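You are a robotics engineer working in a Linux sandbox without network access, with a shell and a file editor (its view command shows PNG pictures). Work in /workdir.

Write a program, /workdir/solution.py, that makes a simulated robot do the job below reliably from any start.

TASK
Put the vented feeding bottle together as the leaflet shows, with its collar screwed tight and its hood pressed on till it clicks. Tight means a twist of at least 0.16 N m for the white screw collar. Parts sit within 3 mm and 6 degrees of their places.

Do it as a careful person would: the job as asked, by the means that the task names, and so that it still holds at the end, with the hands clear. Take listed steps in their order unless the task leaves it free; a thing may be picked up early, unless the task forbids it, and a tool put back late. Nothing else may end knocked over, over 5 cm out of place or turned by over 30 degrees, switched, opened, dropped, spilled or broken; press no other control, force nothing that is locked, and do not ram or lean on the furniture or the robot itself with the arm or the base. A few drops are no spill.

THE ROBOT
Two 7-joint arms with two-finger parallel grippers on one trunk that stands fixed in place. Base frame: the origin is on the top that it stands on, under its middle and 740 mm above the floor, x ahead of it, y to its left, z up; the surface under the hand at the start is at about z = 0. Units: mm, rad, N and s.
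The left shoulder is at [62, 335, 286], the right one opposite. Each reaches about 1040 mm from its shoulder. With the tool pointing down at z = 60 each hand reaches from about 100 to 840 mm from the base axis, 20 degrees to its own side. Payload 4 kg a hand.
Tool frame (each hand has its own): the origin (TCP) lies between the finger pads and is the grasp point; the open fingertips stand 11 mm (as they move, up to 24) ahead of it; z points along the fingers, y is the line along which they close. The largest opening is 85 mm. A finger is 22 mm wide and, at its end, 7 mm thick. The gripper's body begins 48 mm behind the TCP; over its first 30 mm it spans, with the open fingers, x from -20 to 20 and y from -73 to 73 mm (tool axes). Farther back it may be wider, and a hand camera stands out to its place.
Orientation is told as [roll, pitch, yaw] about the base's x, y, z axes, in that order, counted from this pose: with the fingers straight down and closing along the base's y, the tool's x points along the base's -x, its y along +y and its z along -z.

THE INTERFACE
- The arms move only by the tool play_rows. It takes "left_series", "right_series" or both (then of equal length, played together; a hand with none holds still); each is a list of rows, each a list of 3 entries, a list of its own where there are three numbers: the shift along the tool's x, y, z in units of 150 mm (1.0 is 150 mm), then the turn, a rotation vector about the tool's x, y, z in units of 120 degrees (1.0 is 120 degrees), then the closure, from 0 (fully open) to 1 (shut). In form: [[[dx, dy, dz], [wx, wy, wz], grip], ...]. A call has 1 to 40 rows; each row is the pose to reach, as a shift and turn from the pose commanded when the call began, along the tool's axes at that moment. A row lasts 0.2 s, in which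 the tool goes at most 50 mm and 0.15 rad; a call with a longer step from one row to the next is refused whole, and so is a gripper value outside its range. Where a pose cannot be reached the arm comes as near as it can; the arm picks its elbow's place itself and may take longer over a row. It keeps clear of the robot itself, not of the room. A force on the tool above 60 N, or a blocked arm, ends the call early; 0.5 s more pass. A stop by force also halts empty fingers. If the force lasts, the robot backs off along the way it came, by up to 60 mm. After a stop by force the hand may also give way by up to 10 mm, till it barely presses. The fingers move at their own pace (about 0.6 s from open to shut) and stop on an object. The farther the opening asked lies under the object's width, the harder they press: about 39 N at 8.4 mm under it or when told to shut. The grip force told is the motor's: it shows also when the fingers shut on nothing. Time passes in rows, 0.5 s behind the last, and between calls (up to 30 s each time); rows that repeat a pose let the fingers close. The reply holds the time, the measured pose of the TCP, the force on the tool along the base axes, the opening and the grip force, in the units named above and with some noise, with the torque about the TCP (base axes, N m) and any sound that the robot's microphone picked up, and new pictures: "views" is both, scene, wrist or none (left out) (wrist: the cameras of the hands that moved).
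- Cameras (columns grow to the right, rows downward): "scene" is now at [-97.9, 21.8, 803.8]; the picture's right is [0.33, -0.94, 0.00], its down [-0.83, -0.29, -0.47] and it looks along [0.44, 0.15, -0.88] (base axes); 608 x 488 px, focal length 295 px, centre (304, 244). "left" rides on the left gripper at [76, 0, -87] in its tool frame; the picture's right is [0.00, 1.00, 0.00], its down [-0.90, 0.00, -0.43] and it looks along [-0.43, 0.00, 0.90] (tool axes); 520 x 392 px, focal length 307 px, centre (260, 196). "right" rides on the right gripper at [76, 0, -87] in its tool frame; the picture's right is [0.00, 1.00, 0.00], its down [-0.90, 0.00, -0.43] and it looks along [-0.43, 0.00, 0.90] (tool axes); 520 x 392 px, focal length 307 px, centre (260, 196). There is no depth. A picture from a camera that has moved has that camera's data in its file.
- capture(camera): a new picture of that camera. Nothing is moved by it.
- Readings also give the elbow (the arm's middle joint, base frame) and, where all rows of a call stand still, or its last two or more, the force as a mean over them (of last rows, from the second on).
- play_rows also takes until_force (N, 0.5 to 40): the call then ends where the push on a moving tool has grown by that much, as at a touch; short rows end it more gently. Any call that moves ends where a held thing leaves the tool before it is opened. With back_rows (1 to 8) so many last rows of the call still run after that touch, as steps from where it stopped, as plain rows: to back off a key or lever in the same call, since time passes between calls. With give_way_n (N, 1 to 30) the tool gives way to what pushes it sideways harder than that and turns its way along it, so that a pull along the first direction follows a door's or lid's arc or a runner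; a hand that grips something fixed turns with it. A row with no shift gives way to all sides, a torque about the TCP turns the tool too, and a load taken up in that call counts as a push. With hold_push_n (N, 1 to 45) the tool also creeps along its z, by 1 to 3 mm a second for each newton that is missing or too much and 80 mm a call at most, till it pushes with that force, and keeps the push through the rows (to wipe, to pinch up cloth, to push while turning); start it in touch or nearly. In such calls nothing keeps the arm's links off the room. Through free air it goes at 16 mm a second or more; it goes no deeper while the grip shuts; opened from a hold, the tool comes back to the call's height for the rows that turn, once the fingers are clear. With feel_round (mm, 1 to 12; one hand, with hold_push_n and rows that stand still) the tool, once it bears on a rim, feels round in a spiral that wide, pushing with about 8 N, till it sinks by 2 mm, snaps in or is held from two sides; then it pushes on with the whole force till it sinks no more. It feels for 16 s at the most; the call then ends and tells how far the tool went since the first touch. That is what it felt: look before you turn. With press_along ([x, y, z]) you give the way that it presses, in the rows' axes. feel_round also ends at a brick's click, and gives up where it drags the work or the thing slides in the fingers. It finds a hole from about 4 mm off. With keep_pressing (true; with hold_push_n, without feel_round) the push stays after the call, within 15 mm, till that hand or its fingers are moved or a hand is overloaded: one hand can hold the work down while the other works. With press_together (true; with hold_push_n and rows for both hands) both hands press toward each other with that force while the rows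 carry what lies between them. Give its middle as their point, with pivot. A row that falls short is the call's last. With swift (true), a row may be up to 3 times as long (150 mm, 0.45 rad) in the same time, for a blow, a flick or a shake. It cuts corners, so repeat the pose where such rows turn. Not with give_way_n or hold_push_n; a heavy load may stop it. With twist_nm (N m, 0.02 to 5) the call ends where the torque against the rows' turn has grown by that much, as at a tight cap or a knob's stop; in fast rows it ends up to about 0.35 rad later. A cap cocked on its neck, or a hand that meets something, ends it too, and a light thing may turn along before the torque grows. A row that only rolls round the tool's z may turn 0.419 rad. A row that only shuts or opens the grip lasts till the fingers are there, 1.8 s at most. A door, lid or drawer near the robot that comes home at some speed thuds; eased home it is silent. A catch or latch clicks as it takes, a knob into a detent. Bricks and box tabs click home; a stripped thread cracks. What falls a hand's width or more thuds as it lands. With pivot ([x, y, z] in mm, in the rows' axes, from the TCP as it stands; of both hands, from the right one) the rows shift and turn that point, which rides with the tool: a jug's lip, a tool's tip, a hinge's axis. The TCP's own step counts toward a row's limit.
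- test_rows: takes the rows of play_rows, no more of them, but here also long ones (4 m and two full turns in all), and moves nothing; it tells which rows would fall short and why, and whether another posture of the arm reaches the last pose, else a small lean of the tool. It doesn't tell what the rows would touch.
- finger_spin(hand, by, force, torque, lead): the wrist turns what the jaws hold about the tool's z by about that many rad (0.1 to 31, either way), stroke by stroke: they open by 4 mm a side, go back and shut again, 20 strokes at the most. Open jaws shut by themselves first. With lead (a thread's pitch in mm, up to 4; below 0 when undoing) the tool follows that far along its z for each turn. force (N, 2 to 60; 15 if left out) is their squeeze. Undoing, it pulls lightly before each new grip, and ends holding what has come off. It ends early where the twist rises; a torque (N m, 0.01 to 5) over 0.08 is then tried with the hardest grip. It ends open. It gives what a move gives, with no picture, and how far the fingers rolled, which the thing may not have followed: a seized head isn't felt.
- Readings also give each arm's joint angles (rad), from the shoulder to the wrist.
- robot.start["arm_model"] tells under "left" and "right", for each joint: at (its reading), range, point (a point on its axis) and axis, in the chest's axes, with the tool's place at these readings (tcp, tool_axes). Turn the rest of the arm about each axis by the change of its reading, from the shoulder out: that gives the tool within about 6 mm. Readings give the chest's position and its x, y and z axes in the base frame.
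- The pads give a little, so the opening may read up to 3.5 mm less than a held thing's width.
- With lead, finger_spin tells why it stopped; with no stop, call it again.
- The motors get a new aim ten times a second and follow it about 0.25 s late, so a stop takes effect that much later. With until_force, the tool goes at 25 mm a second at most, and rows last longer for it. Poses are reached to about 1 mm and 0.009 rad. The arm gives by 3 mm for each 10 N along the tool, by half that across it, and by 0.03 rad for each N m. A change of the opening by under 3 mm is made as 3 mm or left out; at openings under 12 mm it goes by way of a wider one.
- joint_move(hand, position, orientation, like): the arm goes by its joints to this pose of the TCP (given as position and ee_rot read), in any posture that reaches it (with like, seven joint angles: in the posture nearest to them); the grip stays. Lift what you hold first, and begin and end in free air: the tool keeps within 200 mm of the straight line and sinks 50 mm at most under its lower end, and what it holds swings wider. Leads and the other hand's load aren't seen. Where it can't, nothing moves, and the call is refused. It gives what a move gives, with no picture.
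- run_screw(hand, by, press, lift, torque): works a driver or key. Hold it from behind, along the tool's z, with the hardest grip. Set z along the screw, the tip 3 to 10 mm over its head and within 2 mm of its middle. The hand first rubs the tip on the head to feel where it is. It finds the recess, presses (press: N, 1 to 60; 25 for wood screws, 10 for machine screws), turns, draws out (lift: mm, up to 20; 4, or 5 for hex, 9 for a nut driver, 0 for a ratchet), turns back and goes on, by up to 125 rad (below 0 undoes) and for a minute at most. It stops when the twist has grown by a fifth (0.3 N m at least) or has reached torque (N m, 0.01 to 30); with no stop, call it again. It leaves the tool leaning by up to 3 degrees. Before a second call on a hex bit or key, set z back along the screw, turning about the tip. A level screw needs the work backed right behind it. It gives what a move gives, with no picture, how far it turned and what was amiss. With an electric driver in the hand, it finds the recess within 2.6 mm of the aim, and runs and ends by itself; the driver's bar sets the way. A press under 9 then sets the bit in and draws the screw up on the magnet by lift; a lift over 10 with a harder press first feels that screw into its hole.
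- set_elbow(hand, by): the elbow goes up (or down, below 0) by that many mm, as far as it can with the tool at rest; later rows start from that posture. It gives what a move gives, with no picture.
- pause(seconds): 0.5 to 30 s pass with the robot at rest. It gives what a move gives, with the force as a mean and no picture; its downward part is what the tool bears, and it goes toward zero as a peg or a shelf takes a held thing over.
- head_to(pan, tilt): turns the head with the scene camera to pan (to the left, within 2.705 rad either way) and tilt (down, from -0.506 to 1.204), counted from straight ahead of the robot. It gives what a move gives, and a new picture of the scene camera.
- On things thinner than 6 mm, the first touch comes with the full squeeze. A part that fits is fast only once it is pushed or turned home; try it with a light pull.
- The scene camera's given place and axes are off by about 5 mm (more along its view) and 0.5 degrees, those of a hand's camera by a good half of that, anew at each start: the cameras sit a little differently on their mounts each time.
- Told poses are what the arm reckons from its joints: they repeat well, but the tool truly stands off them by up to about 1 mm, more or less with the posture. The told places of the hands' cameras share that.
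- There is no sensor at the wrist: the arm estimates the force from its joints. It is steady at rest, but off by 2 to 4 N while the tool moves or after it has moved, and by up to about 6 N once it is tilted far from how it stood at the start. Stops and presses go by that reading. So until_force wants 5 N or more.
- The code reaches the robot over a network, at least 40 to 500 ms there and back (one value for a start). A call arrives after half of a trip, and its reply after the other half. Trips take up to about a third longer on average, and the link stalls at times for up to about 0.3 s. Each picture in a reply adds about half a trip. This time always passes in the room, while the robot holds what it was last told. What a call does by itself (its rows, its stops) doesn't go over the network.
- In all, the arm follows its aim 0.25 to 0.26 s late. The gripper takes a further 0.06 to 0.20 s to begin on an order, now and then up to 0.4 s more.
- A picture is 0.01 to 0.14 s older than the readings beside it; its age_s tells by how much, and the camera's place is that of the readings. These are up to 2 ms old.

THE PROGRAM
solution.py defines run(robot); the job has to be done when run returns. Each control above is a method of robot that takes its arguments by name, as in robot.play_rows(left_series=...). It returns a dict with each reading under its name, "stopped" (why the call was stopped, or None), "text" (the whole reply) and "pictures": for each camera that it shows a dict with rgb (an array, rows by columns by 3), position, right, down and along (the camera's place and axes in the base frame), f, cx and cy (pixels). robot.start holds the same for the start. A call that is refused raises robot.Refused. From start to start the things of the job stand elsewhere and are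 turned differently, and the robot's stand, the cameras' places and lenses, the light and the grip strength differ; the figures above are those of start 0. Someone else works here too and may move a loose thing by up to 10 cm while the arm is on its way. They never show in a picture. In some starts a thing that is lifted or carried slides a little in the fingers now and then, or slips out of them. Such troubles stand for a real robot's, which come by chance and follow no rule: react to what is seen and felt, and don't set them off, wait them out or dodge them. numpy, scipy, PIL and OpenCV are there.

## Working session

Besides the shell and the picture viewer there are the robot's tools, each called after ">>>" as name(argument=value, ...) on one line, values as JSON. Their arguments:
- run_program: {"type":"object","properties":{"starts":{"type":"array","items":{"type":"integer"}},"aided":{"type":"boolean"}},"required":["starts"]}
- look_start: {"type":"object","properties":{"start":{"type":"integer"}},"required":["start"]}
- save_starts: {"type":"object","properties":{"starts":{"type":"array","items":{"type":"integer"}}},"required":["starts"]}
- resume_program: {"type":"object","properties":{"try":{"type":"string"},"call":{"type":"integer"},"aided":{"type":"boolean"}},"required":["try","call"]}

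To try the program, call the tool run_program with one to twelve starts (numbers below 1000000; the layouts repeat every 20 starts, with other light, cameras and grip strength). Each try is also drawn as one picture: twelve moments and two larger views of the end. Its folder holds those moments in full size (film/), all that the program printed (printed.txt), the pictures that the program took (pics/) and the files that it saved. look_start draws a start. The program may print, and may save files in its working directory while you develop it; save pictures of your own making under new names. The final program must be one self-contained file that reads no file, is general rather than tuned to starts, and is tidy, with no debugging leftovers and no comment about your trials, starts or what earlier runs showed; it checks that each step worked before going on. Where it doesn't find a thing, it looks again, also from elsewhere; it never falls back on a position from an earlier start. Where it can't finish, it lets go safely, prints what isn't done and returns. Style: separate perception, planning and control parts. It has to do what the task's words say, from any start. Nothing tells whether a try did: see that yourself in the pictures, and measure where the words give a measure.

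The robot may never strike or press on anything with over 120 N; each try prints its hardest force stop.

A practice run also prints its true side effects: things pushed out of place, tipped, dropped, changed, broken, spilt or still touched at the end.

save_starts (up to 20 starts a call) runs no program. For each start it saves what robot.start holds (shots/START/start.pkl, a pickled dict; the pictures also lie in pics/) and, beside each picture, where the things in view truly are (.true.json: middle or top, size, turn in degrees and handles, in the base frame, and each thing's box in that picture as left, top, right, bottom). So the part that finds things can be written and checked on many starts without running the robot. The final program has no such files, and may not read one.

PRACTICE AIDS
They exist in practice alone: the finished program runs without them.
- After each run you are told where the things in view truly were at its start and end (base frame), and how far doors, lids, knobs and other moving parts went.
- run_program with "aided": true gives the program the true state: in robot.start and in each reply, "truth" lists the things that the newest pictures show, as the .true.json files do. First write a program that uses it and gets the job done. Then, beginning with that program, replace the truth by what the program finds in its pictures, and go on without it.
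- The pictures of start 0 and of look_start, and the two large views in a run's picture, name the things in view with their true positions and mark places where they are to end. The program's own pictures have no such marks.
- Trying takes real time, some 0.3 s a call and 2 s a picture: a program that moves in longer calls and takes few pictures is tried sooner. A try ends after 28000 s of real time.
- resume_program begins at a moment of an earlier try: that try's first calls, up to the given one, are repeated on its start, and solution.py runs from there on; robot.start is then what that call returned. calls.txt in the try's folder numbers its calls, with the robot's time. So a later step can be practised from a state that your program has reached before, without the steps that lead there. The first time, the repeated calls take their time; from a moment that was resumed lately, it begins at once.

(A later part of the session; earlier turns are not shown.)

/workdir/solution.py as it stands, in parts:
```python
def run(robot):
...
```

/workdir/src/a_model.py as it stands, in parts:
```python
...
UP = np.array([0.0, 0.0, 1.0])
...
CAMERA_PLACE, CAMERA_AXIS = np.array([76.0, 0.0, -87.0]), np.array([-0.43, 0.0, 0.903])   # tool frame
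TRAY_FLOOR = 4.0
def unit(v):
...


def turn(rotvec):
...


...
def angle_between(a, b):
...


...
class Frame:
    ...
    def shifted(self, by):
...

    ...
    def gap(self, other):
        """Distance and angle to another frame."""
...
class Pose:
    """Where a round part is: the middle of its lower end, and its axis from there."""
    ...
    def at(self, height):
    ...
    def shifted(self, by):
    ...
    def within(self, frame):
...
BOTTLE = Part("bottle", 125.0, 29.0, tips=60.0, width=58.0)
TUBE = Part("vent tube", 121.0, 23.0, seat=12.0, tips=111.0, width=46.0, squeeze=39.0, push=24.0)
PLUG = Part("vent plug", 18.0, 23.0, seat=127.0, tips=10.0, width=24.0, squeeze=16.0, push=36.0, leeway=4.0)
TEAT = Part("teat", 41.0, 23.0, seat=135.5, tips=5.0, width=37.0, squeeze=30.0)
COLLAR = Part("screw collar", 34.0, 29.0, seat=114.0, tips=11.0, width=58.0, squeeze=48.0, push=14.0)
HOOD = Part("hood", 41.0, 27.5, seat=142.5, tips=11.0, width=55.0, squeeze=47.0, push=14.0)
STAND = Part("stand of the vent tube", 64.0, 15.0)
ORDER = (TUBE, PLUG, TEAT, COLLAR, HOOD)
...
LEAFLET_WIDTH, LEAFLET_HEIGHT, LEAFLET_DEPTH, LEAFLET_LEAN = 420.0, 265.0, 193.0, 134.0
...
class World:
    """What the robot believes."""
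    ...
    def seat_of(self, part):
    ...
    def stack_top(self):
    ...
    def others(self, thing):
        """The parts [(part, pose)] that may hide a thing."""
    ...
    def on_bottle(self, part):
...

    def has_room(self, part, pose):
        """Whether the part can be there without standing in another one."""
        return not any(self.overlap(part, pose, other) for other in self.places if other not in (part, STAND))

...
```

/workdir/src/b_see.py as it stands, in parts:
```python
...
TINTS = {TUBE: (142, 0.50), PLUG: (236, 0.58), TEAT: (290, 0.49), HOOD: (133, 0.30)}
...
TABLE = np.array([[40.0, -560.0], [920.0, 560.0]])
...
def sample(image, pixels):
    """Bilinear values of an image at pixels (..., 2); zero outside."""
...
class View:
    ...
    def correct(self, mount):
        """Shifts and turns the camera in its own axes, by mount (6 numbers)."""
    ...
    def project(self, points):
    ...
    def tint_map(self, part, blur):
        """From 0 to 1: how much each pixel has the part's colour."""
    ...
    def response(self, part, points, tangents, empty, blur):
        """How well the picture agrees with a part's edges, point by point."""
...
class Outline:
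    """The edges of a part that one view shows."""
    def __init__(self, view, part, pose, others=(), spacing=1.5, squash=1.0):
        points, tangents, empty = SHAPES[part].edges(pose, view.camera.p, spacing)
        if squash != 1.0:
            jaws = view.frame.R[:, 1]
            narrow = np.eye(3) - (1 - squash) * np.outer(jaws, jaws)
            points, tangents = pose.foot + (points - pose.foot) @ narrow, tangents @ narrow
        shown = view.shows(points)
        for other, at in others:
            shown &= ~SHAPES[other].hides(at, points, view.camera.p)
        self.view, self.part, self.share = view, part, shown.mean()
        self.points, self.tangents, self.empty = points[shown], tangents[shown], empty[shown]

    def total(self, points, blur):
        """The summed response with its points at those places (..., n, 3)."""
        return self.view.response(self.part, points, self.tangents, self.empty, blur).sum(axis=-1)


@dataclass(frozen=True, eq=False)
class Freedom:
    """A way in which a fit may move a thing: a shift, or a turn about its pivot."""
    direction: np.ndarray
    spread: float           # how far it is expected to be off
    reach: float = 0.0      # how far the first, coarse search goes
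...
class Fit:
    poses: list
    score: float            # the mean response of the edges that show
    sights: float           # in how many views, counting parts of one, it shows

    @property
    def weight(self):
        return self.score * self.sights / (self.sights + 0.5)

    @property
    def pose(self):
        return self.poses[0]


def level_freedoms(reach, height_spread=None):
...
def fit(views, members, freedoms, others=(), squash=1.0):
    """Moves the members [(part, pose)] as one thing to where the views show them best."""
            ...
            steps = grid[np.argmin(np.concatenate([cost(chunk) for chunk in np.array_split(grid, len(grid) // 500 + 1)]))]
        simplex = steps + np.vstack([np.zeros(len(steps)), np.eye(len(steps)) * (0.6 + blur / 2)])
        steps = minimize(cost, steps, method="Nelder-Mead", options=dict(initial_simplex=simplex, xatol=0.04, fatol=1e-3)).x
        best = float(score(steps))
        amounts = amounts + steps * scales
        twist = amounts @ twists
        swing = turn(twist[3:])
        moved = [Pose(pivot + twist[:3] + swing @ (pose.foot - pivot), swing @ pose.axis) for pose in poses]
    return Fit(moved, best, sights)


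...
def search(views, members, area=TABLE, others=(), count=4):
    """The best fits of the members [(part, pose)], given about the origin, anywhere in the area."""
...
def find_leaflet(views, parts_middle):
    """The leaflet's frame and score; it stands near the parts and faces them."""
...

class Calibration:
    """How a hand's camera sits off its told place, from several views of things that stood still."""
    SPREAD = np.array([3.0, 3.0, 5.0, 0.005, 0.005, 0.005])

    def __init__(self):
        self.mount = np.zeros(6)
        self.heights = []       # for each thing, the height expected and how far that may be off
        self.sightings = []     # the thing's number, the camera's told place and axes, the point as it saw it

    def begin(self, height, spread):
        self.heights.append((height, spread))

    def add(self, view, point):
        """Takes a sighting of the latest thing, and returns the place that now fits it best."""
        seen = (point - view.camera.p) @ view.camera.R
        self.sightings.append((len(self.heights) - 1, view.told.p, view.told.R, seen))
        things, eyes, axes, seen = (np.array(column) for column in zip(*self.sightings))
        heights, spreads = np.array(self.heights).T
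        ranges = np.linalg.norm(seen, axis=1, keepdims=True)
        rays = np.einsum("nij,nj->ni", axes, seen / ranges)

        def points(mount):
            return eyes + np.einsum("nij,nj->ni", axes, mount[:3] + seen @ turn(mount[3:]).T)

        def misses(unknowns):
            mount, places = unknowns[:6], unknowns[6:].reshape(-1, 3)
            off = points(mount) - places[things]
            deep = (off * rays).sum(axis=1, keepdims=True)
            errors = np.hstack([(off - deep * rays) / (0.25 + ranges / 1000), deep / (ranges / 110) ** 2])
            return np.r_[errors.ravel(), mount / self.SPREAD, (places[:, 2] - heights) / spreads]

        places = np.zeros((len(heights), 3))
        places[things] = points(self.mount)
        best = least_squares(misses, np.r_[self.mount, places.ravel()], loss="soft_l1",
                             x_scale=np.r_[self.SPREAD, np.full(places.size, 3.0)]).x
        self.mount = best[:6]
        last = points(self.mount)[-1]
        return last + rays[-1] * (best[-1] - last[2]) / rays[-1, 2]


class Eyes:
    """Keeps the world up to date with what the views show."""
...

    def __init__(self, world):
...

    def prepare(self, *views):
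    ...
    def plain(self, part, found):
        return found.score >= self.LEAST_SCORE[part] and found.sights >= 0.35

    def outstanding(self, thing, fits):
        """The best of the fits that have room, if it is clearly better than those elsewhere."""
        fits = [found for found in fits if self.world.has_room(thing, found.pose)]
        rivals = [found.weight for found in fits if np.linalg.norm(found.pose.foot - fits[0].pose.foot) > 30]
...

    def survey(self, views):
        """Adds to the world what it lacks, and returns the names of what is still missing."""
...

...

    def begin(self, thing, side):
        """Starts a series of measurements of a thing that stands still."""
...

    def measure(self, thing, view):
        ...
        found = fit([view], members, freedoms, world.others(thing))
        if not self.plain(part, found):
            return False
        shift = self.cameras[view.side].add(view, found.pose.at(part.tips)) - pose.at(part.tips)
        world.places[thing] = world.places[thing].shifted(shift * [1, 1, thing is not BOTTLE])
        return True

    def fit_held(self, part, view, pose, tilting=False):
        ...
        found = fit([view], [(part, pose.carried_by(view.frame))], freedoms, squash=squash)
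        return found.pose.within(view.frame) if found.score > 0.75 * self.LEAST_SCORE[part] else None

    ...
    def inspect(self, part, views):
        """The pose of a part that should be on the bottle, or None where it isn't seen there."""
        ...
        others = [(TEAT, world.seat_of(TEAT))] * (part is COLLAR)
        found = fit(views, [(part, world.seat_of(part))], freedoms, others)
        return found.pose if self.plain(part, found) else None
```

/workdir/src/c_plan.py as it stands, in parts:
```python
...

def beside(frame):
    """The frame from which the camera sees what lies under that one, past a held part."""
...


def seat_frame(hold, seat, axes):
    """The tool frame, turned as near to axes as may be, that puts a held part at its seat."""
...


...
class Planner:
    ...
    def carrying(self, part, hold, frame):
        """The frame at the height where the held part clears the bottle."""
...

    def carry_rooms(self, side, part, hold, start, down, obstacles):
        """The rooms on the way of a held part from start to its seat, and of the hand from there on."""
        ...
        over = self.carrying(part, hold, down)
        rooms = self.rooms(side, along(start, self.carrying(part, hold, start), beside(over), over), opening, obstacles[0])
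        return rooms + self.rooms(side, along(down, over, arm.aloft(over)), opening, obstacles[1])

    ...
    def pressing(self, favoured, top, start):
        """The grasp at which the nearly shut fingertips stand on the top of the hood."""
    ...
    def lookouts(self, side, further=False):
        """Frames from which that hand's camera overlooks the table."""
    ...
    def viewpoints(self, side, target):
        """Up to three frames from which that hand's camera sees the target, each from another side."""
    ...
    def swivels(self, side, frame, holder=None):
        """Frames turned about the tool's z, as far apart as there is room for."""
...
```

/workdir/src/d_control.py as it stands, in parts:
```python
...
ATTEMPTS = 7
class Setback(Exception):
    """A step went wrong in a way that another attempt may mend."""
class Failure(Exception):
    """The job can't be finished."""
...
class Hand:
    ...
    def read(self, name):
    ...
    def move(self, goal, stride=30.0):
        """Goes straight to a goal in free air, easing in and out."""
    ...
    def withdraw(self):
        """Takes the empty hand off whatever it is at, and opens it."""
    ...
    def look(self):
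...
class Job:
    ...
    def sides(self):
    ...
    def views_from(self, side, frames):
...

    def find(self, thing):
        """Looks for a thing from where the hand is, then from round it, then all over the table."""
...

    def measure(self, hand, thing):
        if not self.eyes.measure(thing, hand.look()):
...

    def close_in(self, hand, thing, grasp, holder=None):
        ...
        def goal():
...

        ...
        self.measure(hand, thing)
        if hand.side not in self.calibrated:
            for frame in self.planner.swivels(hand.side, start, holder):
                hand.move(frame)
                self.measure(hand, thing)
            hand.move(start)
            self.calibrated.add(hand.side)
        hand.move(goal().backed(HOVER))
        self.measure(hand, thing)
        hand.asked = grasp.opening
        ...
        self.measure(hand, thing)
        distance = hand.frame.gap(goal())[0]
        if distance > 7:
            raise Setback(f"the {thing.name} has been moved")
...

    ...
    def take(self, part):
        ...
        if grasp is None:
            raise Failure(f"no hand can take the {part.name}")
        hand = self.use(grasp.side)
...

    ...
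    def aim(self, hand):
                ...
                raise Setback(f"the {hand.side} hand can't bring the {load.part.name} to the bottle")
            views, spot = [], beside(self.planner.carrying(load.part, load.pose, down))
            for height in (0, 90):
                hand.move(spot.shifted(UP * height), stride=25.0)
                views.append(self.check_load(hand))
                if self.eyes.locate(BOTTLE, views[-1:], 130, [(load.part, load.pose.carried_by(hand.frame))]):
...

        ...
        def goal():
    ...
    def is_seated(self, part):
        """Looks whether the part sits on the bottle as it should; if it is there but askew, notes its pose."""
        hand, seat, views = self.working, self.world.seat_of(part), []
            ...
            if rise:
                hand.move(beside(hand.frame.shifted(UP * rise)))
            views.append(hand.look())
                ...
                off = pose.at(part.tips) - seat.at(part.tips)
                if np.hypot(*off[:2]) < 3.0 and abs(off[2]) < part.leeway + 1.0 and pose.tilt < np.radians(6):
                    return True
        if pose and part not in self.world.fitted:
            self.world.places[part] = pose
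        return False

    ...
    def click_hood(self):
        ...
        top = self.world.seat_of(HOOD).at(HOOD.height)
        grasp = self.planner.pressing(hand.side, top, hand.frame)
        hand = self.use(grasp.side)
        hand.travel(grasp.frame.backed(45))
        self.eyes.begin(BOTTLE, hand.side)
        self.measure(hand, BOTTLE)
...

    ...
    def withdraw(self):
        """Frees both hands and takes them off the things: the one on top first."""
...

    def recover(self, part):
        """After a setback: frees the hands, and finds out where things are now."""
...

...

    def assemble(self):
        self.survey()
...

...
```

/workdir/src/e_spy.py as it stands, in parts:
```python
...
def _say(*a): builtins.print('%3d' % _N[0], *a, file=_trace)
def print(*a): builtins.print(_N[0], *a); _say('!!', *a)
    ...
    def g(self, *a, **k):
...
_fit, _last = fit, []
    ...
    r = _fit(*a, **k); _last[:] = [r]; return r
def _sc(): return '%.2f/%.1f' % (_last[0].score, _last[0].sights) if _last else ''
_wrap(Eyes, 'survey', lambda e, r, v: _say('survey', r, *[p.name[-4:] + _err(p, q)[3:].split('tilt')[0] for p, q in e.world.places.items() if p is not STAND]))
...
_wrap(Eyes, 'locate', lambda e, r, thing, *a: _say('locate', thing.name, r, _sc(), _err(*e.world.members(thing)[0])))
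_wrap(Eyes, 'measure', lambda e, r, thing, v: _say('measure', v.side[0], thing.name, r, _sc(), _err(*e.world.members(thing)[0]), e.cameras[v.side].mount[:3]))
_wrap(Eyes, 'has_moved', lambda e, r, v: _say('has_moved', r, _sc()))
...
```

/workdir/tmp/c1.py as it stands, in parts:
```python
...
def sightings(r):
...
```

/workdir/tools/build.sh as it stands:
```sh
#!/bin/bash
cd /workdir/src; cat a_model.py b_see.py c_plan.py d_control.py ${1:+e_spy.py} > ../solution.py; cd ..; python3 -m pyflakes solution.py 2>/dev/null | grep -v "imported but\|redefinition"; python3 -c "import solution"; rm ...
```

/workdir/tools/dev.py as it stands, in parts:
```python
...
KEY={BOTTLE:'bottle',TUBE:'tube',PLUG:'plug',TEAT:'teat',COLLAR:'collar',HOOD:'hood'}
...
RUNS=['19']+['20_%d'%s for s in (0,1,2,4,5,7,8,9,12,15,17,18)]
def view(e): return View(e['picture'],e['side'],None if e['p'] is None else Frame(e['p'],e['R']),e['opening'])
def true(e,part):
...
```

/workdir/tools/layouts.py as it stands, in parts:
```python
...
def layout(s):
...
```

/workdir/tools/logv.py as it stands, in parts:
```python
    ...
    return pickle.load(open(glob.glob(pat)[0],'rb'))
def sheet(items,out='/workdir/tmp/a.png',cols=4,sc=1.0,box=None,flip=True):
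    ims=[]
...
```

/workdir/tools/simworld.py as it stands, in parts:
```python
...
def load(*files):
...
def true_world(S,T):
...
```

```bash
cd /workdir; export OMP_NUM_THREADS=1 OPENBLAS_NUM_THREADS=1; cat > tmp/s3.py <<'E'
import sys,pickle; sys.path.insert(0,'tools')
from dev import *
R=['21_0','21_4']+['25_%d'%s for s in (5,6,10,11,13,14,15,19)]
def job(r):
    L=load(r); out=r.ljust(6)
    for e in L:
        if 'is_seated' not in e['tag']: continue
        v=view(e); v.correct(e['mount']); n=e['fitted']
        if 'fit_part' not in e['tag']: n-=1
        W=World(); W.places[BOTTLE]=true(e,BOTTLE); W.tight='fit_part' not in e['tag'] or n>3
        x,y,_=np.eye(3)
        fr=[Freedom(x, 3.0, 9.0), Freedom(y, 3.0, 9.0), Freedom(UP, 3.0, 9.0),Freedom(x, 0.03, turns=True), Freedom(y, 0.03, turns=True)]
        s=[]
        for part in ORDER[n:n+2]:
            f=fit([v],[(part,W.seat_of(part))],fr,[(TEAT,W.seat_of(TEAT))]*(part is COLLAR)); s.append('%s %.2f/%+.0f'%(KEY[part][:2],f.score,f.pose.foot[2]-W.seat_of(part).foot[2]))
        out+=' | '+' '.join(s)
    return out
from multiprocessing import Pool
for o in Pool(2).imap(job,R): print(o,flush=True)
E
python3 tmp/s3.py
```

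```text
21_0   | tu 1.01/-0 pl 0.46/-0 | pl 0.86/-2 te 0.41/-2 | te 0.87/-1 co 0.76/-53 | co 0.50/-1 ho 0.46/-23 | ho 0.72/-0 | ho 0.72/-1
21_4   | tu 1.00/+0 pl 0.45/-1 | pl 0.89/-1 te 0.39/-2 | te 0.85/-1 co 0.70/-54 | co 0.55/+1 ho 0.45/-28 | ho 0.66/-1 | ho 0.67/-2
25_5   | tu 1.12/+1 pl 0.39/+0 | pl 0.79/-1 te 0.30/-1 | te 0.87/-0 co 0.26/-24 | co 0.65/+1 ho 0.61/-17 | co 0.49/+0 ho 0.38/-11 | ho 0.80/-1 | ho 0.80/-2
25_6   | tu 1.00/+0 pl 0.48/-1 | pl 0.94/-1 te 0.39/-2 | te 0.92/-2 co 0.27/-5 | co 0.59/-1 ho 0.55/-21 | co 0.60/-1 ho 0.57/-24 | co 0.71/+1 ho 0.65/-23 | co 0.59/+1 ho 0.59/-23 | ho 0.80/-1 | ho 0.80/-2
25_10  | tu 0.79/-0 pl 0.43/-1 | pl 0.95/-2 te 0.37/-1 | te 0.84/-1 co 0.75/-52 | co 0.56/+0 ho 0.49/-21 | co 0.56/+0 ho 0.56/-24 | ho 0.69/-1 | ho 0.71/-2
25_11  | tu 0.78/-1 pl 0.44/-1 | pl 0.91/-1 te 0.38/-2 | te 0.83/-1 co 0.36/-25 | co 0.60/+1 ho 0.57/-18 | co 0.58/+0 ho 0.60/-20 | ho 0.77/-2 | ho 0.76/-3
25_13  | tu 0.81/-0 pl 0.45/-0 | pl 0.92/-2 te 0.39/-2 | te 0.89/+0 co 0.76/-51 | co 0.59/+0 ho 0.52/-26 | co 0.64/+1 ho 0.62/-21 | ho 0.80/-1 | ho 0.79/-2
25_14  | tu 0.77/+0 pl 0.42/+0 | pl 0.89/-0 te 0.38/-1 | te 0.84/-1 co 0.26/-6 | co 0.54/+1 ho 0.52/-18 | co 0.58/+1 ho 0.57/-21 | ho 0.72/-2 | ho 0.69/-3
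25_15  | tu 0.78/+0 pl 0.45/-0 | pl 0.93/-1 te 0.36/-2 | te 0.87/-0 co 0.26/-6 | co 0.62/+0 ho 0.60/-18 | co 0.59/+1 ho 0.57/-22 | co 0.69/+2 ho 0.65/-21 | co 0.58/+2 ho 0.57/-21 | ho 0.72/-1 | ho 0.76/-2
25_19  | tu 1.10/-1 pl 0.45/-1 | pl 0.94/-2 te 0.37/-1 | te 0.88/+3 co 0.34/-18 | co 0.52/-0 ho 0.56/-18 | co 0.55/+1 ho 0.57/-20
```

```bash
cd /workdir; export OMP_NUM_THREADS=1 OPENBLAS_NUM_THREADS=1; cat > tools/stat.py <<'E'
import sys,re,glob,collections,numpy as np
D=collections.defaultdict(list)
for pat in sys.argv[1:]:
  for f in sorted(glob.glob(f'/workdir/runs/{pat}*/trace.txt')):
    for l in open(f):
        m=re.match(r'\s*(\d+) (measure [lr]|locate|inspect|follow|take_up) (bottle|vent tube|vent plug|teat|screw collar|hood) (True |False )?([\d.]+)/([\d.]+)',l)
        if m: D[m[2].split()[0],m[3],m[4] or ''].append((float(m[5]),f.split('/')[-2][:3]+'_'+f.split('/')[-2][9:]+':'+m[1]))
for k in sorted(D):
    v=sorted(D[k]); print(' '.join(k).ljust(30),len(v),'med %.2f'%v[len(v)//2][0],' '.join('%.2f(%s)'%x for x in (v[::-1] if 'False' in k[2] else v)[:4]))
E
python3 tools/stat.py 021 025
```

```text
follow hood True               18 med 0.75 0.57(025_15:254) 0.57(025_15:257) 0.71(021_4:204) 0.71(025_14:213)
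follow screw collar True       20 med 0.49 0.41(025_10:131) 0.45(025_11:131) 0.45(025_6:168) 0.46(021_0:119)
follow teat True               21 med 0.76 0.69(025_14:123) 0.71(025_11:103) 0.71(025_14:120) 0.72(025_10:106)
follow vent plug True          20 med 0.73 0.66(025_14:66) 0.66(025_5:95) 0.69(025_14:69) 0.71(021_0:66)
follow vent tube True          22 med 0.84 0.72(025_14:43) 0.75(025_10:42) 0.75(025_13:42) 0.76(025_15:42)
inspect hood                   18 med 0.76 0.66(021_4:211) 0.67(021_4:220) 0.69(025_10:199) 0.69(025_14:231)
inspect screw collar           24 med 0.58 0.32(021_4:170) 0.35(021_0:155) 0.44(021_0:129) 0.48(021_4:145)
inspect teat                   10 med 0.87 0.83(025_11:115) 0.84(025_10:115) 0.84(025_14:132) 0.85(021_4:121)
inspect vent plug              10 med 0.92 0.79(025_5:106) 0.87(021_0:77) 0.89(021_4:79) 0.89(025_14:77)
inspect vent tube              10 med 1.00 0.77(025_14:50) 0.78(025_11:50) 0.78(025_15:49) 0.79(025_10:50)
locate bottle False            3 med 0.25 0.37(025_5:41) 0.25(025_15:203) 0.22(025_6:216)
locate bottle True             64 med 0.77 0.34(025_15:206) 0.37(025_15:135) 0.37(025_15:142) 0.37(025_15:149)
locate hood True               1 med 0.39 0.39(025_19:194)
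locate screw collar True       1 med 0.70 0.70(025_19:119)
locate teat True               4 med 0.74 0.67(025_6:119) 0.71(025_6:102) 0.74(021_4:96) 0.81(025_14:103)
locate vent tube True          1 med 0.87 0.87(025_5:50)
measure bottle True            51 med 0.55 0.34(025_15:225) 0.36(025_6:238) 0.40(025_19:174) 0.42(025_11:164)
measure hood False             1 med 0.08 0.08(025_19:189)
measure hood True              31 med 0.67 0.52(025_15:248) 0.60(025_15:245) 0.61(021_4:185) 0.61(021_4:189)
measure screw collar True      32 med 0.68 0.55(021_4:130) 0.56(021_0:114) 0.56(025_13:126) 0.56(025_19:132)
measure teat False             1 med 0.30 0.30(025_6:115)
measure teat True              51 med 0.82 0.46(025_6:111) 0.61(025_6:109) 0.65(025_6:98) 0.68(025_6:126)
measure vent plug True         30 med 0.85 0.74(021_0:61) 0.76(025_5:89) 0.78(025_14:60) 0.78(025_6:62)
measure vent tube True         53 med 0.98 0.74(025_5:24) 0.77(025_5:33) 0.80(025_14:34) 0.81(025_10:29)
take_up hood                   9 med 0.70 0.53(025_15:251) 0.68(021_4:198) 0.68(025_6:268) 0.70(021_0:181)
take_up screw collar           10 med 0.55 0.54(021_4:132) 0.54(025_19:137) 0.54(025_5:147) 0.55(021_0:116)
take_up teat                   11 med 0.72 0.47(021_4:91) 0.62(025_6:135) 0.67(025_11:100) 0.71(025_14:117)
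take_up vent plug              10 med 0.72 0.62(025_5:92) 0.68(021_4:65) 0.68(025_19:65) 0.69(021_0:63)
take_up vent tube              11 med 0.66 0.55(025_14:37) 0.57(025_13:36) 0.59(025_15:36) 0.60(025_10:36)
```

```bash
cd /workdir; export OMP_NUM_THREADS=1 OPENBLAS_NUM_THREADS=1; cat > tmp/s4.py <<'E'
import sys,pickle; sys.path.insert(0,'tools')
from dev import *
R=['21_0','21_4']+['25_%d'%s for s in (5,6,10,11,13,14,15,19)]
def colour(v,part,pose,others=()):
    o=Outline(v,part,pose,others,2.0); k=o.empty!=0
    if k.sum()<10: return np.nan
    P=o.points[k]; px=v.project(P); run=unit(v.project(P+0.5*o.tangents[k])-px); sc=v.focal/np.linalg.norm(pose.foot-v.camera.p)
    out=run[:,::-1]*[-1,1]*max(1.5,2*sc)*o.empty[k][:,None]
    return sample(v.tint_map(part,0),px-out).mean()
def job(r):
    L=load(r); out=r.ljust(6); x,y,_=np.eye(3)
    for part in (TUBE,PLUG,TEAT,HOOD):
        c=[]
        for e in L[:6]:
            v=view(e); f=fit([v],[(part,true(L[5],part))],level_freedoms(10.0))
            if f.sights>0.7: c.append(colour(v,part,f.pose))
        m=[]
        for e in L[6:]:
            if e['tag'][-1]=='measure' and e['fitted']==ORDER.index(part) and 'take' in e['tag']:
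                v=view(e); v.correct(e['mount']); f=fit([v],[(part,true(e,part))],level_freedoms(6.0)); m.append(colour(v,part,f.pose))
        out+=' | %s far %.2f-%.2f near %.2f'%(KEY[part][:2],min(c+[9]),max(c+[0]),min(m+[9]))
    out+='\n      '
    for e in L:
        if 'is_seated' not in e['tag']: continue
        v=view(e); v.correct(e['mount']); n=e['fitted']
        if 'fit_part' not in e['tag']: continue
        W=World(); W.places[BOTTLE]=true(e,BOTTLE); W.tight='fit_part' not in e['tag'] or n>3
        fr=[Freedom(x, 3.0, 9.0), Freedom(y, 3.0, 9.0), Freedom(UP, 3.0, 9.0),Freedom(x, 0.03, turns=True), Freedom(y, 0.03, turns=True)]
        s=[]
        for part in ORDER[n:n+2]:
            if part is COLLAR: continue
            f=fit([v],[(part,W.seat_of(part))],fr); s.append('%s %.2f/%.2f'%(KEY[part][:2],f.score,colour(v,part,f.pose)))
        out+=' | '+' '.join(s)
    return out
from multiprocessing import Pool
for o in Pool(2).imap(job,R): print(o,flush=True)
E
python3 tmp/s4.py 2>&1 | grep -v Warn
```

```text
21_0   | tu far 0.58-0.58 near 0.82 | pl far 0.44-0.93 near 0.98 | te far 0.78-0.90 near 0.95 | ho far 0.80-0.91 near 0.63
       | tu 1.01/0.97 pl 0.46/0.00 | pl 0.86/1.00 te 0.41/0.00 | te 0.87/0.99 | ho 0.46/0.01 | ho 0.72/0.80
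21_4   | tu far 0.58-0.58 near 0.82 | pl far 0.42-0.94 near 1.00 | te far 0.75-0.88 near 0.88 | ho far 0.78-0.88 near 0.66
       | tu 1.00/0.96 pl 0.45/0.00 | pl 0.89/1.00 te 0.39/0.00 | te 0.85/0.91 | ho 0.45/0.00 | ho 0.66/0.71
25_5   | tu far 0.64-0.64 near 0.62 | pl far 0.39-0.91 near 0.84 | te far 0.75-0.89 near 0.77 | ho far 0.85-0.94 near 0.81
       | tu 1.12/1.00 pl 0.39/0.00 | pl 0.79/0.79 te 0.30/0.00 | te 0.87/0.92 | ho 0.61/0.00 | ho 0.80/0.87
25_6   | tu far 0.57-0.96 near 0.85 | pl far 0.02-0.88 near 0.98 | te far 0.77-0.93 near 0.16 | ho far 0.88-0.94 near 0.55
       | tu 1.00/0.99 pl 0.48/0.00 | pl 0.94/1.00 te 0.39/0.00 | te 0.92/0.98 | ho 0.55/0.00 | ho 0.80/0.82
25_10  | tu far 0.69-0.99 near 0.53 | pl far 0.64-0.95 near 0.99 | te far 0.54-0.90 near 0.94 | ho far 0.84-0.92 near 0.79
       | tu 0.79/0.56 pl 0.43/0.00 | pl 0.95/1.00 te 0.37/0.00 | te 0.84/0.95 | ho 0.49/0.00 | ho 0.69/0.81
25_11  | tu far 0.60-0.95 near 0.67 | pl far 0.70-0.91 near 0.96 | te far 0.76-0.85 near 0.81 | ho far 0.83-0.91 near 0.80
       | tu 0.78/0.65 pl 0.44/0.00 | pl 0.91/0.99 te 0.38/0.00 | te 0.83/0.91 | ho 0.57/0.00 | ho 0.77/0.83
25_13  | tu far 0.49-0.98 near 0.54 | pl far 0.64-0.87 near 0.99 | te far 0.54-0.89 near 0.89 | ho far 0.69-0.91 near 0.71
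       | tu 0.81/0.55 pl 0.45/0.00 | pl 0.92/1.00 te 0.39/0.00 | te 0.89/0.94 | ho 0.52/0.00 | ho 0.80/0.73
25_14  | tu far 0.62-0.98 near 0.63 | pl far 0.83-0.95 near 1.00 | te far 0.72-0.90 near 0.92 | ho far 0.84-0.90 near 0.59
       | tu 0.77/0.66 pl 0.42/0.00 | pl 0.89/1.00 te 0.38/0.00 | te 0.84/0.96 | ho 0.52/0.00 | ho 0.72/0.79
25_15  | tu far 0.39-0.68 near 0.60 | pl far 0.57-0.93 near 0.92 | te far 0.75-0.88 near 0.98 | ho far 0.81-0.81 near 0.74
       | tu 0.78/0.57 pl 0.45/0.00 | pl 0.93/1.00 te 0.36/0.00 | te 0.87/0.95 | ho 0.60/0.00 | ho 0.72/0.79
25_19  | tu far 0.49-0.49 near 0.69 | pl far 0.01-0.94 near 0.95 | te far 0.80-0.91 near 0.96 | ho far 0.81-0.93 near nan
       | tu 1.10/1.00 pl 0.45/0.00 | pl 0.94/1.00 te 0.37/0.00 | te 0.88/0.98 | ho 0.56/0.00
```

```bash
cd /workdir; rm -rf src_old; cp -r src src_old; cat > tmp/ed1.py <<'E'
import re
def sub(f,a,b,n=1):
    p='/workdir/src/'+f; s=open(p).read(); assert s.count(a)==n,(f,a,s.count(a)); open(p,'w').write(s.replace(a,b))
def between(f,a,b,new):
    p='/workdir/src/'+f; s=open(p).read(); assert s.count(a)==1,(a,s.count(a)); i=s.index(a); j=s.index(b,i+1); open(p,'w').write(s[:i]+new+s[j:])
E
cat > tmp/ed2.py <<'E'
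import sys; sys.path.insert(0,'/workdir/tmp')
from ed1 import *
A,B,C,D='a_model.py','b_see.py','c_plan.py','d_control.py'
sub(A,'''        """Whether the part can be there without standing in another one."""
''','''        """Whether the part can be there without standing in another one, or in the leaflet."""
        if self.leaflet is not None:
            x, y, _ = pose.within(self.leaflet).foot
            if abs(x) < LEAFLET_WIDTH / 2 and -part.radius / 2 < y < LEAFLET_DEPTH:
                return False
''')
sub(B,'''        self.view, self.part, self.share = view, part, shown.mean()
''','''        self.view, self.part, self.share = view, part, shown.sum() / max(len(shown), 1)
''')
sub(B,'''        return self.view.response(self.part, points, self.tangents, self.empty, blur).sum(axis=-1)
''','''        return self.view.response(self.part, points, self.tangents, self.empty, blur).sum(axis=-1)

    def colours(self):
        """How much of the part's colour there is just inside its silhouette, point by point."""
        inward = unit(np.cross(self.tangents, self.points - self.view.camera.p)) * self.empty[:, None]
        pixels = self.view.project(self.points + 2.5 * inward)[self.empty != 0]
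        return sample(self.view.tint_map(self.part, 0), pixels) if len(pixels) else np.zeros(0)
''')
sub(B,'''    sights: float           # in how many views, counting parts of one, it shows
''','''    sights: float           # in how many views, counting parts of one, it shows
    coloured: bool = False  # whether the first member has its own colour
''')
sub(B,'''    return Fit(moved, best, sights)
''','''    colours = np.concatenate([o.colours() for o in outlines if o.part is parts[0] and o.part in TINTS] + [np.zeros(1)])
    return Fit(moved, best, sights, parts[0] not in TINTS or colours.mean() > 0.2)
''')
between(B,'class Calibration:','class Eyes:','''class Calibration:
    """How a hand's camera sits off its told place, from series of views of things that stood still."""
    SPREAD = np.array([3.0, 3.0, 5.0, 0.005, 0.005, 0.005])
    MOST_MISFIT = 25.0          # that one more sighting may add

    def __init__(self):
        self.mount, self.misfit = np.zeros(6), 0.0
        self.heights = []       # for each thing, the height expected and how far that may be off
        self.sightings = []     # the thing's number, the camera's told place and axes, the point as it saw it
        self.before = None

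    def begin(self, height, spread):
        self.before = self.mount, self.misfit, list(self.heights), list(self.sightings)
        self.heights.append((height, spread))

    def forget(self):
        """Drops the latest series."""
        self.mount, self.misfit, self.heights, self.sightings = self.before

    def add(self, view, point):
        """Takes a sighting of the latest thing. Returns its place, or None where the sightings disagree."""
        seen = (point - view.camera.p) @ view.camera.R
        self.sightings.append((len(self.heights) - 1, view.told.p, view.told.R, seen))
        things, eyes, axes, seen = (np.array(column) for column in zip(*self.sightings))
        heights, spreads = np.array(self.heights).T
        ranges = np.linalg.norm(seen, axis=1, keepdims=True)
        rays = np.einsum("nij,nj->ni", axes, seen / ranges)

        def points(mount):
            return eyes + np.einsum("nij,nj->ni", axes, mount[:3] + seen @ turn(mount[3:]).T)

        def misses(unknowns):
            mount, places = unknowns[:6], unknowns[6:].reshape(-1, 3)
            off = points(mount) - places[things]
            deep = (off * rays).sum(axis=1, keepdims=True)
            errors = np.hstack([(off - deep * rays) / (0.25 + ranges / 1000), deep / (ranges / 110) ** 2]).ravel()
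            softened = errors / np.sqrt((1 + np.hypot(1, errors)) / 2)
            return np.r_[softened, mount / self.SPREAD, (places[:, 2] - heights) / spreads]

        places = np.zeros((len(heights), 3))
        places[things] = points(self.mount)
        best = least_squares(misses, np.r_[self.mount, places.ravel()], x_scale=np.r_[self.SPREAD, np.full(places.size, 3.0)])
        if 2 * best.cost > self.misfit + self.MOST_MISFIT:
            return None
        self.mount, self.misfit = best.x[:6], 2 * best.cost
        last = points(self.mount)[-1]
        return last + rays[-1] * (best.x[-1] - last[2]) / rays[-1, 2]


''')
sub(B,"and found.sights >= 0.35","and found.sights >= 0.35 and found.coloured")
sub(B,"fits = [found for found in fits if self.world.has_room(thing, found.pose)]","fits = [found for found in fits if found.coloured and self.world.has_room(thing, found.pose)]")
between(B,'    def survey(self, views):','    def begin(self, thing, side):','''    def discover(self, part, views, area=TABLE):
        """Adds a part to the world, if that lacks it and the views show it standing in the area."""
        world = self.world
        if part not in world.places:
            members = [(part, Pose(UP * TRAY_FLOOR * (part is not BOTTLE)))]
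            found = self.outstanding(part, search(views, members, area, world.others(part), count=6))
            if found:
                world.places[part] = found.pose

    def survey(self, views):
        """Adds to the world what it lacks, and returns the names of what is still missing."""
        world = self.world
        self.prepare(*views)
        for part in (PLUG, TEAT, TUBE, HOOD, COLLAR):       # the most telling colours first
            self.discover(part, views)
        if TUBE in world.places:
            world.places[STAND] = world.places[TUBE]
        feet = np.array([world.places[part].foot[:2] for part in ORDER if part in world.places])
        if len(feet):
            score, leaflet = find_leaflet(views, np.r_[feet.mean(axis=0), 0.0])
            world.leaflet = leaflet if score > 0.12 else None
            self.prepare(*views)
        if len(feet) == len(ORDER):
            self.discover(BOTTLE, views, (feet.min(axis=0) - 100, feet.max(axis=0) + 100))
            self.discover(BOTTLE, views)
        return [part.name for part in (BOTTLE,) + ORDER if part not in world.places] + ["leaflet"] * (not world.leaflet)

    def locate(self, thing, views, reach, held=()):
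        """Looks for a standing thing within reach of where it was. Tells whether it was found."""
        world = self.world
        self.prepare(*views)
        was = world.places[thing].foot * [1, 1, 0]
        members = [(part, pose.shifted(-was)) for part, pose in world.members(thing)]
        area = np.clip([was[:2] - reach, was[:2] + reach], TABLE[0] - 100, TABLE[1] + 100)
        found = self.outstanding(thing, search(views, members, area, world.others(thing) + list(held)))
        if found is None or not self.plain(members[0][0], found):
            return False
        shift = found.pose.foot - members[0][1].foot - was
        if np.linalg.norm(shift) > 125 and found.sights < 1.3:      # one view may show a drawing of it
            return False
        world.places[thing] = world.places[thing].shifted(shift)
        return True

    def locate_on_top(self, part, views, reach):
        """Looks whether a loose part lies on top of the bottle, and notes its pose if so."""
        world = self.world
        world.fitted.append(part)
        found = self.locate(BOTTLE, views, reach)
        world.fitted.remove(part)
        pose = found and self.inspect(part, views)
        if pose:
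            world.places[part] = pose
        return bool(pose)

    def has_moved(self, view):
        """Whether a view from the side plainly shows the bottle elsewhere than it was."""
        world = self.world
        self.prepare(view)
        was = world.places[BOTTLE].foot
        members = [(part, pose.shifted(-was)) for part, pose in world.members(BOTTLE)] + [(BOTTLE, Pose(np.zeros(3)))]
        found = self.outstanding(BOTTLE, search([view], members, (was[:2] - 130, was[:2] + 130)))
        if not found or not self.plain(COLLAR, found):
            return False
        shift, ray = found.poses[-1].foot - was, unit((was - view.camera.p) * [1, 1, 0])
        return abs(shift @ ray) > 30 or abs(np.cross(shift, ray)[2]) > 12

''')
sub(B,'''        if not self.plain(part, found):
            return False
        shift = self.cameras[view.side].add(view, found.pose.at(part.tips)) - pose.at(part.tips)
        world.places[thing] = world.places[thing].shifted(shift * [1, 1, thing is not BOTTLE])
''','''        camera = self.cameras[view.side]
        place = camera.add(view, found.pose.at(part.tips)) if self.plain(part, found) else None
        if place is None:
            camera.forget()
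            return False
        world.places[thing] = world.places[thing].shifted((place - pose.at(part.tips)) * [1, 1, thing is not BOTTLE])
''')
sub(B,"return found.pose.within(view.frame) if found.score > 0.75 * self.LEAST_SCORE[part] else None","return found.pose.within(view.frame) if found.coloured and found.score > 0.75 * self.LEAST_SCORE[part] else None")
sub(B,'''        found = fit(views, [(part, world.seat_of(part))], freedoms, others)
        return found.pose if self.plain(part, found) else None''','''        seat = world.seat_of(part)
        found = fit(views, [(part, seat)], freedoms, others)
        return found.pose if self.plain(part, found) and found.pose.foot[2] > seat.foot[2] - 9 else None''')
between(C,'def beside(frame):','def seat_frame','')
sub(C,'''    def carry_rooms(self''','''    def beside(self, frame):
        """The frame shifted on its level till the camera sees the top of the bottle, past a held part."""
        eye, ray = frame.p + frame.R @ CAMERA_PLACE, frame.R @ [-0.16, 0.0, 1.0]
        offset = self.world.places[BOTTLE].at(self.world.stack_top()) - eye
        return frame.shifted(offset - ray * offset[2] / ray[2])

    def carry_rooms(self''')
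sub(C,"beside(over), over)","self.beside(over), over)")

between(D,'    def find(self, thing):','    def measure(self, hand','''    def searching(self, place, thorough):
        """Yields ever more views, and how far round the place they are to be searched."""
        views = []
        if not thorough:
            if angle_between(-self.working.frame.R[:, 2], UP) < 0.6:
                views.append(self.working.look())
                yield views, 130
            for side in self.sides():
                for view in self.views_from(side, self.planner.viewpoints(side, place)):
                    views.append(view)
                    yield views, 200
        for further in (False, True):
            for side in self.sides():
                views += self.views_from(side, self.planner.lookouts(side, further))
            yield views, 1000

    def find(self, thing, thorough=False):
        """Looks for a thing from where the hand is, then from round it, then all over the table."""
        world, eyes = self.world, self.eyes
        for views, reach in self.searching(world.places[thing].foot, thorough):
            if eyes.locate(thing, views, reach):
                return
            if thing is not BOTTLE and world.near_bottle(thing) and eyes.locate_on_top(thing, views, reach):
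                return
        raise Failure(f"the {thing.name} is not to be found")

''')
sub(A,'''    def has_room(self''','''    def near_bottle(self, part):
        return np.hypot(*(self.places[part].foot - self.places[BOTTLE].foot)[:2]) < 90

    def has_room(self''')
sub(D,'''        if hand.side not in self.calibrated:
            for frame in self.planner.swivels(hand.side, start, holder):
                hand.move(frame)
                self.measure(hand, thing)
            hand.move(start)
            self.calibrated.add(hand.side)
''','''        if hand.side not in self.calibrated:
            for frame in self.planner.swivels(hand.side, start, holder):
                hand.move(frame)
                self.measure(hand, thing)
            hand.move(start)
''')
sub(D,'''        distance = hand.frame.gap(goal())[0]
        if distance > 7:''','''        self.calibrated.add(hand.side)
        distance = hand.frame.gap(goal())[0]
        if distance > 7:''')
sub(D,'raise Failure(f"no hand can take','raise Setback(f"no hand can take')
sub(D,'''            views, spot = [], beside(self.planner.carrying(load.part, load.pose, down))
            for height in (0, 90):
                hand.move(spot.shifted(UP * height), stride=25.0)
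''','''            views, over = [], self.planner.carrying(load.part, load.pose, down)
            for height in (0, 90):
                hand.move(self.planner.beside(over.shifted(UP * height)), stride=25.0)
''')
sub(D,"hand.move(beside(hand.frame.shifted(UP * rise)))","hand.move(self.planner.beside(hand.frame.shifted(UP * rise)))")
sub(D,'''                if np.hypot(*off[:2]) < 3.0 and abs(off[2])''','''                if np.hypot(*off[:2]) < (3.0 if part is TEAT else 8.0) and abs(off[2])''')
sub(D,'''        grasp = self.planner.pressing(hand.side, top, hand.frame)
''','''        grasp = self.planner.pressing(hand.side, top, hand.frame)
        if grasp is None:
            raise Setback("no hand can press on the hood")
''')
between(D,'    def recover(self, part):','    def assemble','''    def recover(self, part, thorough):
        """After a setback: frees the hands, and finds out where things are now."""
        world = self.world
        try:
            self.withdraw()
        except Setback:
            self.withdraw()
        if part not in world.fitted:
            last = world.places[part].foot if part in world.places else self.working.frame.p
            world.places[part] = Pose(np.r_[last[:2], TRAY_FLOOR])
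            self.find(part, thorough)
        if part in world.fitted or not world.on_bottle(part):
            self.find(BOTTLE, thorough)

    def persist(self, part, step, *arguments):
        """Does a step that has to do with the part, again and again if need be."""
        self.shunned = []
        for attempt in range(ATTEMPTS):
            try:
                return step(*arguments)
            except Setback as setback:
                print(f"Another attempt is needed: {setback}.")
                self.recover(part, thorough=attempt % 3 == 2)
        raise Failure(f"{ATTEMPTS} attempts at the {part.name} went wrong")

''')
sub(D,'''        """Looks whether the part sits on the bottle as it should; if it is there but askew, notes its pose."""''','''        """Looks whether the part sits on the bottle as it should."""''')
sub(D,'''        if pose and part not in self.world.fitted:
            self.world.places[part] = pose
''','')
E
python3 tmp/ed2.py; python3 - <<'E'
import sys; sys.path.insert(0,'/workdir/tmp')
from ed1 import *
sub('e_spy.py',"e.cameras[v.side].mount[:3]))","e.cameras[v.side].mount[:3], 'misfit %+.1f' % _mis(e.cameras[v.side])))\n_m = {}\ndef _mis(c):\n    d = c.misfit - _m.get(id(c), 0); _m[id(c)] = c.misfit; return d\n_wrap(Hand, 'take_hold', lambda h, r, part: None if r else _say('take_hold failed', h.opening, h.read('finger_force')))")
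sub('e_spy.py',"'%.2f/%.1f' % (_last[0].score, _last[0].sights) if","'%.2f/%.1f%s' % (_last[0].score, _last[0].sights, '' if _last[0].coloured else ' NOCOL') if")
E
tools/build.sh spy
export OMP_NUM_THREADS=1 OPENBLAS_NUM_THREADS=1; cat > tmp/s2.py <<'E'
import sys,pickle; sys.path.insert(0,'tools')
from dev import *
R=sys.argv[1:] or RUNS+['21_0','21_4']+['25_%d'%s for s in (5,6,10,11,13,14,15,19)]
def job(r):
    L=load(r); E=L[:6]; V=[view(e) for e in E]; e=E[-1]; out=r.ljust(6); t0=time.time()
    W=World(); Y=Eyes(W); o=Y.outstanding; rep=[]
    def outs(thing,fits):
        f=o(thing,fits); ok=[g for g in fits if g.coloured and W.has_room(thing,g.pose)]
        rest=[g for g in ok if np.linalg.norm(g.pose.foot-true(e,thing).foot)>20]
        rep.append(' |%s %3.0f %.2f (%.2f)'%(KEY[thing][:4],np.linalg.norm(f.pose.foot-true(e,thing).foot) if f else -1,ok[0].weight if ok else 0,rest[0].weight if rest else 0)); return f
    Y.outstanding=outs
    m=Y.survey(V); T=simworld.true_world(S,layout(int(r.split('_')[1])%20 if '_' in r else 3)).leaflet
    return out+''.join(rep)+' leaf %.0f %.2f'%W.leaflet.gap(T)+' %s %.0f'%(m,time.time()-t0)
from multiprocessing import Pool
for o in Pool(2).imap(job,R): print(o,flush=True)
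E
python3 tmp/s2.py
```

```text
1679 solution.py
19     |plug   2 0.54 (0.17) |teat   0 0.62 (0.00) |tube   1 0.53 (0.00) |hood   2 0.68 (0.00) |coll   2 0.54 (0.21) |bott   2 0.66 (0.39) leaf 3 0.00 [] 13
20_0   |plug   2 0.44 (0.00) |teat   4 0.66 (0.11) |tube   3 0.46 (0.00) |hood   4 0.64 (0.50) |coll   4 0.61 (0.26) |bott   2 0.47 (0.25) leaf 5 0.00 [] 13
20_1   |plug   1 0.54 (0.21) |teat   2 0.60 (0.15) |tube   4 0.55 (0.00) |hood   1 0.61 (0.24) |coll   1 0.57 (0.17) |bott   1 0.49 (0.00) leaf 1 0.01 [] 14
20_2   |plug   1 0.50 (0.00) |teat   4 0.55 (0.00) |tube   3 0.56 (0.00) |hood   3 0.47 (0.12) |coll   3 0.51 (0.18) |bott   2 0.43 (0.22) leaf 5 0.02 [] 14
20_4   |plug   2 0.57 (0.00) |teat   3 0.57 (0.00) |tube   1 0.51 (0.00) |hood  -1 0.58 (0.51) |coll   3 0.55 (0.28) leaf 3 0.00 ['bottle', 'hood'] 11
20_5   |plug   3 0.56 (0.00) |teat   3 0.66 (0.14) |tube   5 0.53 (0.00) |hood   3 0.70 (0.53) |coll   3 0.56 (0.27) |bott   4 0.55 (0.31) leaf 5 0.00 [] 12
20_7   |plug   4 0.47 (0.14) |teat   2 0.49 (0.00) |tube   1 0.46 (0.00) |hood   7 0.45 (0.00) |coll   6 0.44 (0.16) |bott   1 0.46 (0.00) leaf 17 0.02 [] 10
20_8   |plug   5 0.54 (0.00) |teat   4 0.64 (0.00) |tube   6 0.59 (0.00) |hood   4 0.66 (0.24) |coll   3 0.56 (0.17) |bott   6 0.55 (0.37) leaf 2 0.01 [] 13
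20_9   |plug   3 0.43 (0.00) |teat   0 0.62 (0.00) |tube   3 0.47 (0.00) |hood   2 0.55 (0.36) |coll   2 0.57 (0.16) |bott   2 0.47 (0.22) leaf 8 0.01 [] 12
20_12  |plug   5 0.48 (0.10) |teat   3 0.46 (0.14) |tube   4 0.52 (0.00) |hood   4 0.40 (0.15) |coll   4 0.47 (0.14) |bott   3 0.52 (0.40) leaf 17 0.01 [] 13
20_15  |plug   4 0.65 (0.18) |teat   5 0.70 (0.14) |tube   4 0.57 (0.00) |hood   4 0.50 (0.16) |coll   5 0.56 (0.18) |bott   5 0.61 (0.19) leaf 18 0.00 [] 11
20_17  |plug   2 0.50 (0.23) |teat   2 0.55 (0.00) |tube   4 0.50 (0.00) |hood   7 0.44 (0.00) |coll   1 0.42 (0.15) |bott   1 0.50 (0.20) leaf 3 0.00 [] 10
20_18  |plug   1 0.56 (0.00) |teat   3 0.63 (0.16) |tube   1 0.53 (0.00) |hood   4 0.71 (0.00) |coll   3 0.51 (0.17) |bott   2 0.53 (0.17) leaf 14 0.00 [] 11
21_0   |plug   2 0.44 (0.00) |teat   4 0.65 (0.11) |tube   3 0.46 (0.00) |hood   4 0.64 (0.51) |coll   4 0.60 (0.25) |bott   2 0.47 (0.25) leaf 5 0.00 [] 11
21_4   |plug   2 0.57 (0.00) |teat   3 0.59 (0.00) |tube   0 0.50 (0.00) |hood  -1 0.59 (0.53) |coll   3 0.55 (0.28) leaf 3 0.00 ['bottle', 'hood'] 11
25_5   |plug   3 0.56 (0.00) |teat   3 0.66 (0.14) |tube   5 0.53 (0.00) |hood   3 0.70 (0.53) |coll   3 0.56 (0.27) |bott   4 0.55 (0.31) leaf 5 0.00 [] 13
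25_6   |plug   3 0.48 (0.00) |teat   3 0.67 (0.00) |tube   3 0.48 (0.00) |hood   3 0.67 (0.37) |coll   3 0.58 (0.16) |bott   4 0.67 (0.26) leaf 2 0.00 [] 13
25_10  |plug   4 0.60 (0.00) |teat   4 0.63 (0.23) |tube   4 0.60 (0.00) |hood   2 0.64 (0.26) |coll   3 0.59 (0.10) |bott   4 0.49 (0.38) leaf 1 0.00 [] 13
25_11  |plug   4 0.68 (0.00) |teat   4 0.71 (0.00) |tube   3 0.61 (0.00) |hood   3 0.70 (0.16) |coll   4 0.59 (0.15) |bott   3 0.65 (0.19) leaf 5 0.01 [] 13
25_13  |plug   1 0.67 (0.16) |teat   1 0.68 (0.00) |tube   1 0.67 (0.11) |hood   1 0.61 (0.14) |coll   1 0.56 (0.16) |bott   2 0.53 (0.21) leaf 2 0.00 [] 12
25_14  |plug   2 0.64 (0.12) |teat   3 0.70 (0.00) |tube   1 0.63 (0.00) |hood   3 0.67 (0.21) |coll   3 0.57 (0.10) |bott   3 0.59 (0.39) leaf 3 0.02 [] 13
25_15  |plug   4 0.65 (0.18) |teat   5 0.71 (0.14) |tube   4 0.56 (0.00) |hood   4 0.49 (0.14) |coll   5 0.56 (0.18) |bott   4 0.61 (0.19) leaf 17 0.00 [] 12
25_19  |plug   2 0.37 (0.00) |teat   2 0.50 (0.17) |tube   2 0.34 (0.00) |hood   6 0.44 (0.32) |coll   5 0.50 (0.19) |bott   1 0.50 (0.18) leaf 11 0.02 [] 12
```

```bash
cd /workdir; export OMP_NUM_THREADS=1 OPENBLAS_NUM_THREADS=1; cat > tmp/s5.py <<'E'
import sys,pickle; sys.path.insert(0,'tools')
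from dev import *
for r in ('20_4','20_5','20_0','25_19'):
    L=load(r); E=L[:6]; V=[view(e) for e in E]; e=E[-1]
    oth=[(p,true(e,p)) for p in (PLUG,TEAT,TUBE)]
    F=search(V,[(HOOD,Pose(4*UP))],TABLE,oth,count=6)
    print(r,{KEY[p]:true(e,p).foot[:2].round().tolist() for p in KEY})
    for f in F: print('   ',f.pose.foot.round(),'%.2f %.1f'%(f.score,f.sights),f.coloured)
E
python3 tmp/s5.py
```

```text
20_4 {'bottle': [225.0, 123.0], 'tube': [246.0, 331.0], 'plug': [258.0, 260.0], 'teat': [258.0, 17.0], 'collar': [282.0, -55.0], 'hood': [240.0, -118.0]}
    [ 237. -117.    4.] 0.64 5.1 True
    [280. -55.   4.] 0.56 5.5 False
    [220. 419.   4.] 0.77 1.0 True
    [260.  21.   4.] 0.25 5.8 False
    [309. 256.   4.] 0.19 4.8 False
    [275. 335.   4.] 0.17 3.6 False
20_5 {'bottle': [130.0, 130.0], 'tube': [201.0, 337.0], 'plug': [187.0, 266.0], 'teat': [189.0, -4.0], 'collar': [248.0, -52.0], 'hood': [246.0, -128.0]}
    [ 244. -129.    4.] 0.77 4.7 True
    [247. -53.   4.] 0.58 5.8 False
    [158. 424.   4.] 0.81 0.8 True
    [192. 243.   4.] 0.24 3.5 False
    [197.  -8.   4.] 0.21 5.8 False
    [436. -42.   4.] 0.21 5.7 False
20_0 {'bottle': [239.0, 134.0], 'tube': [266.0, 330.0], 'plug': [254.0, 260.0], 'teat': [282.0, -1.0], 'collar': [274.0, -76.0], 'hood': [210.0, -116.0]}
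    [ 212. -112.    4.] 0.70 5.2 True
    [277. -73.   4.] 0.63 5.3 False
    [245. 427.   4.] 0.73 1.0 True
    [290.   7.   4.] 0.27 5.6 False
    [314. 243.   4.] 0.21 4.8 False
    [344. -19.   4.] 0.16 5.8 False
25_19 {'bottle': [282.0, 145.0], 'tube': [295.0, 333.0], 'plug': [280.0, 263.0], 'teat': [272.0, -2.0], 'collar': [298.0, -73.0], 'hood': [258.0, -137.0]}
    [304. -73.   4.] 0.49 5.0 False
    [ 262. -141.    4.] 0.49 4.5 True
    [282. 414.   4.] 0.46 1.0 True
    [503.  21.   4.] 0.21 5.2 False
    [280.  -2.   4.] 0.19 5.9 False
    [335. 237.   4.] 0.15 5.0 False
```

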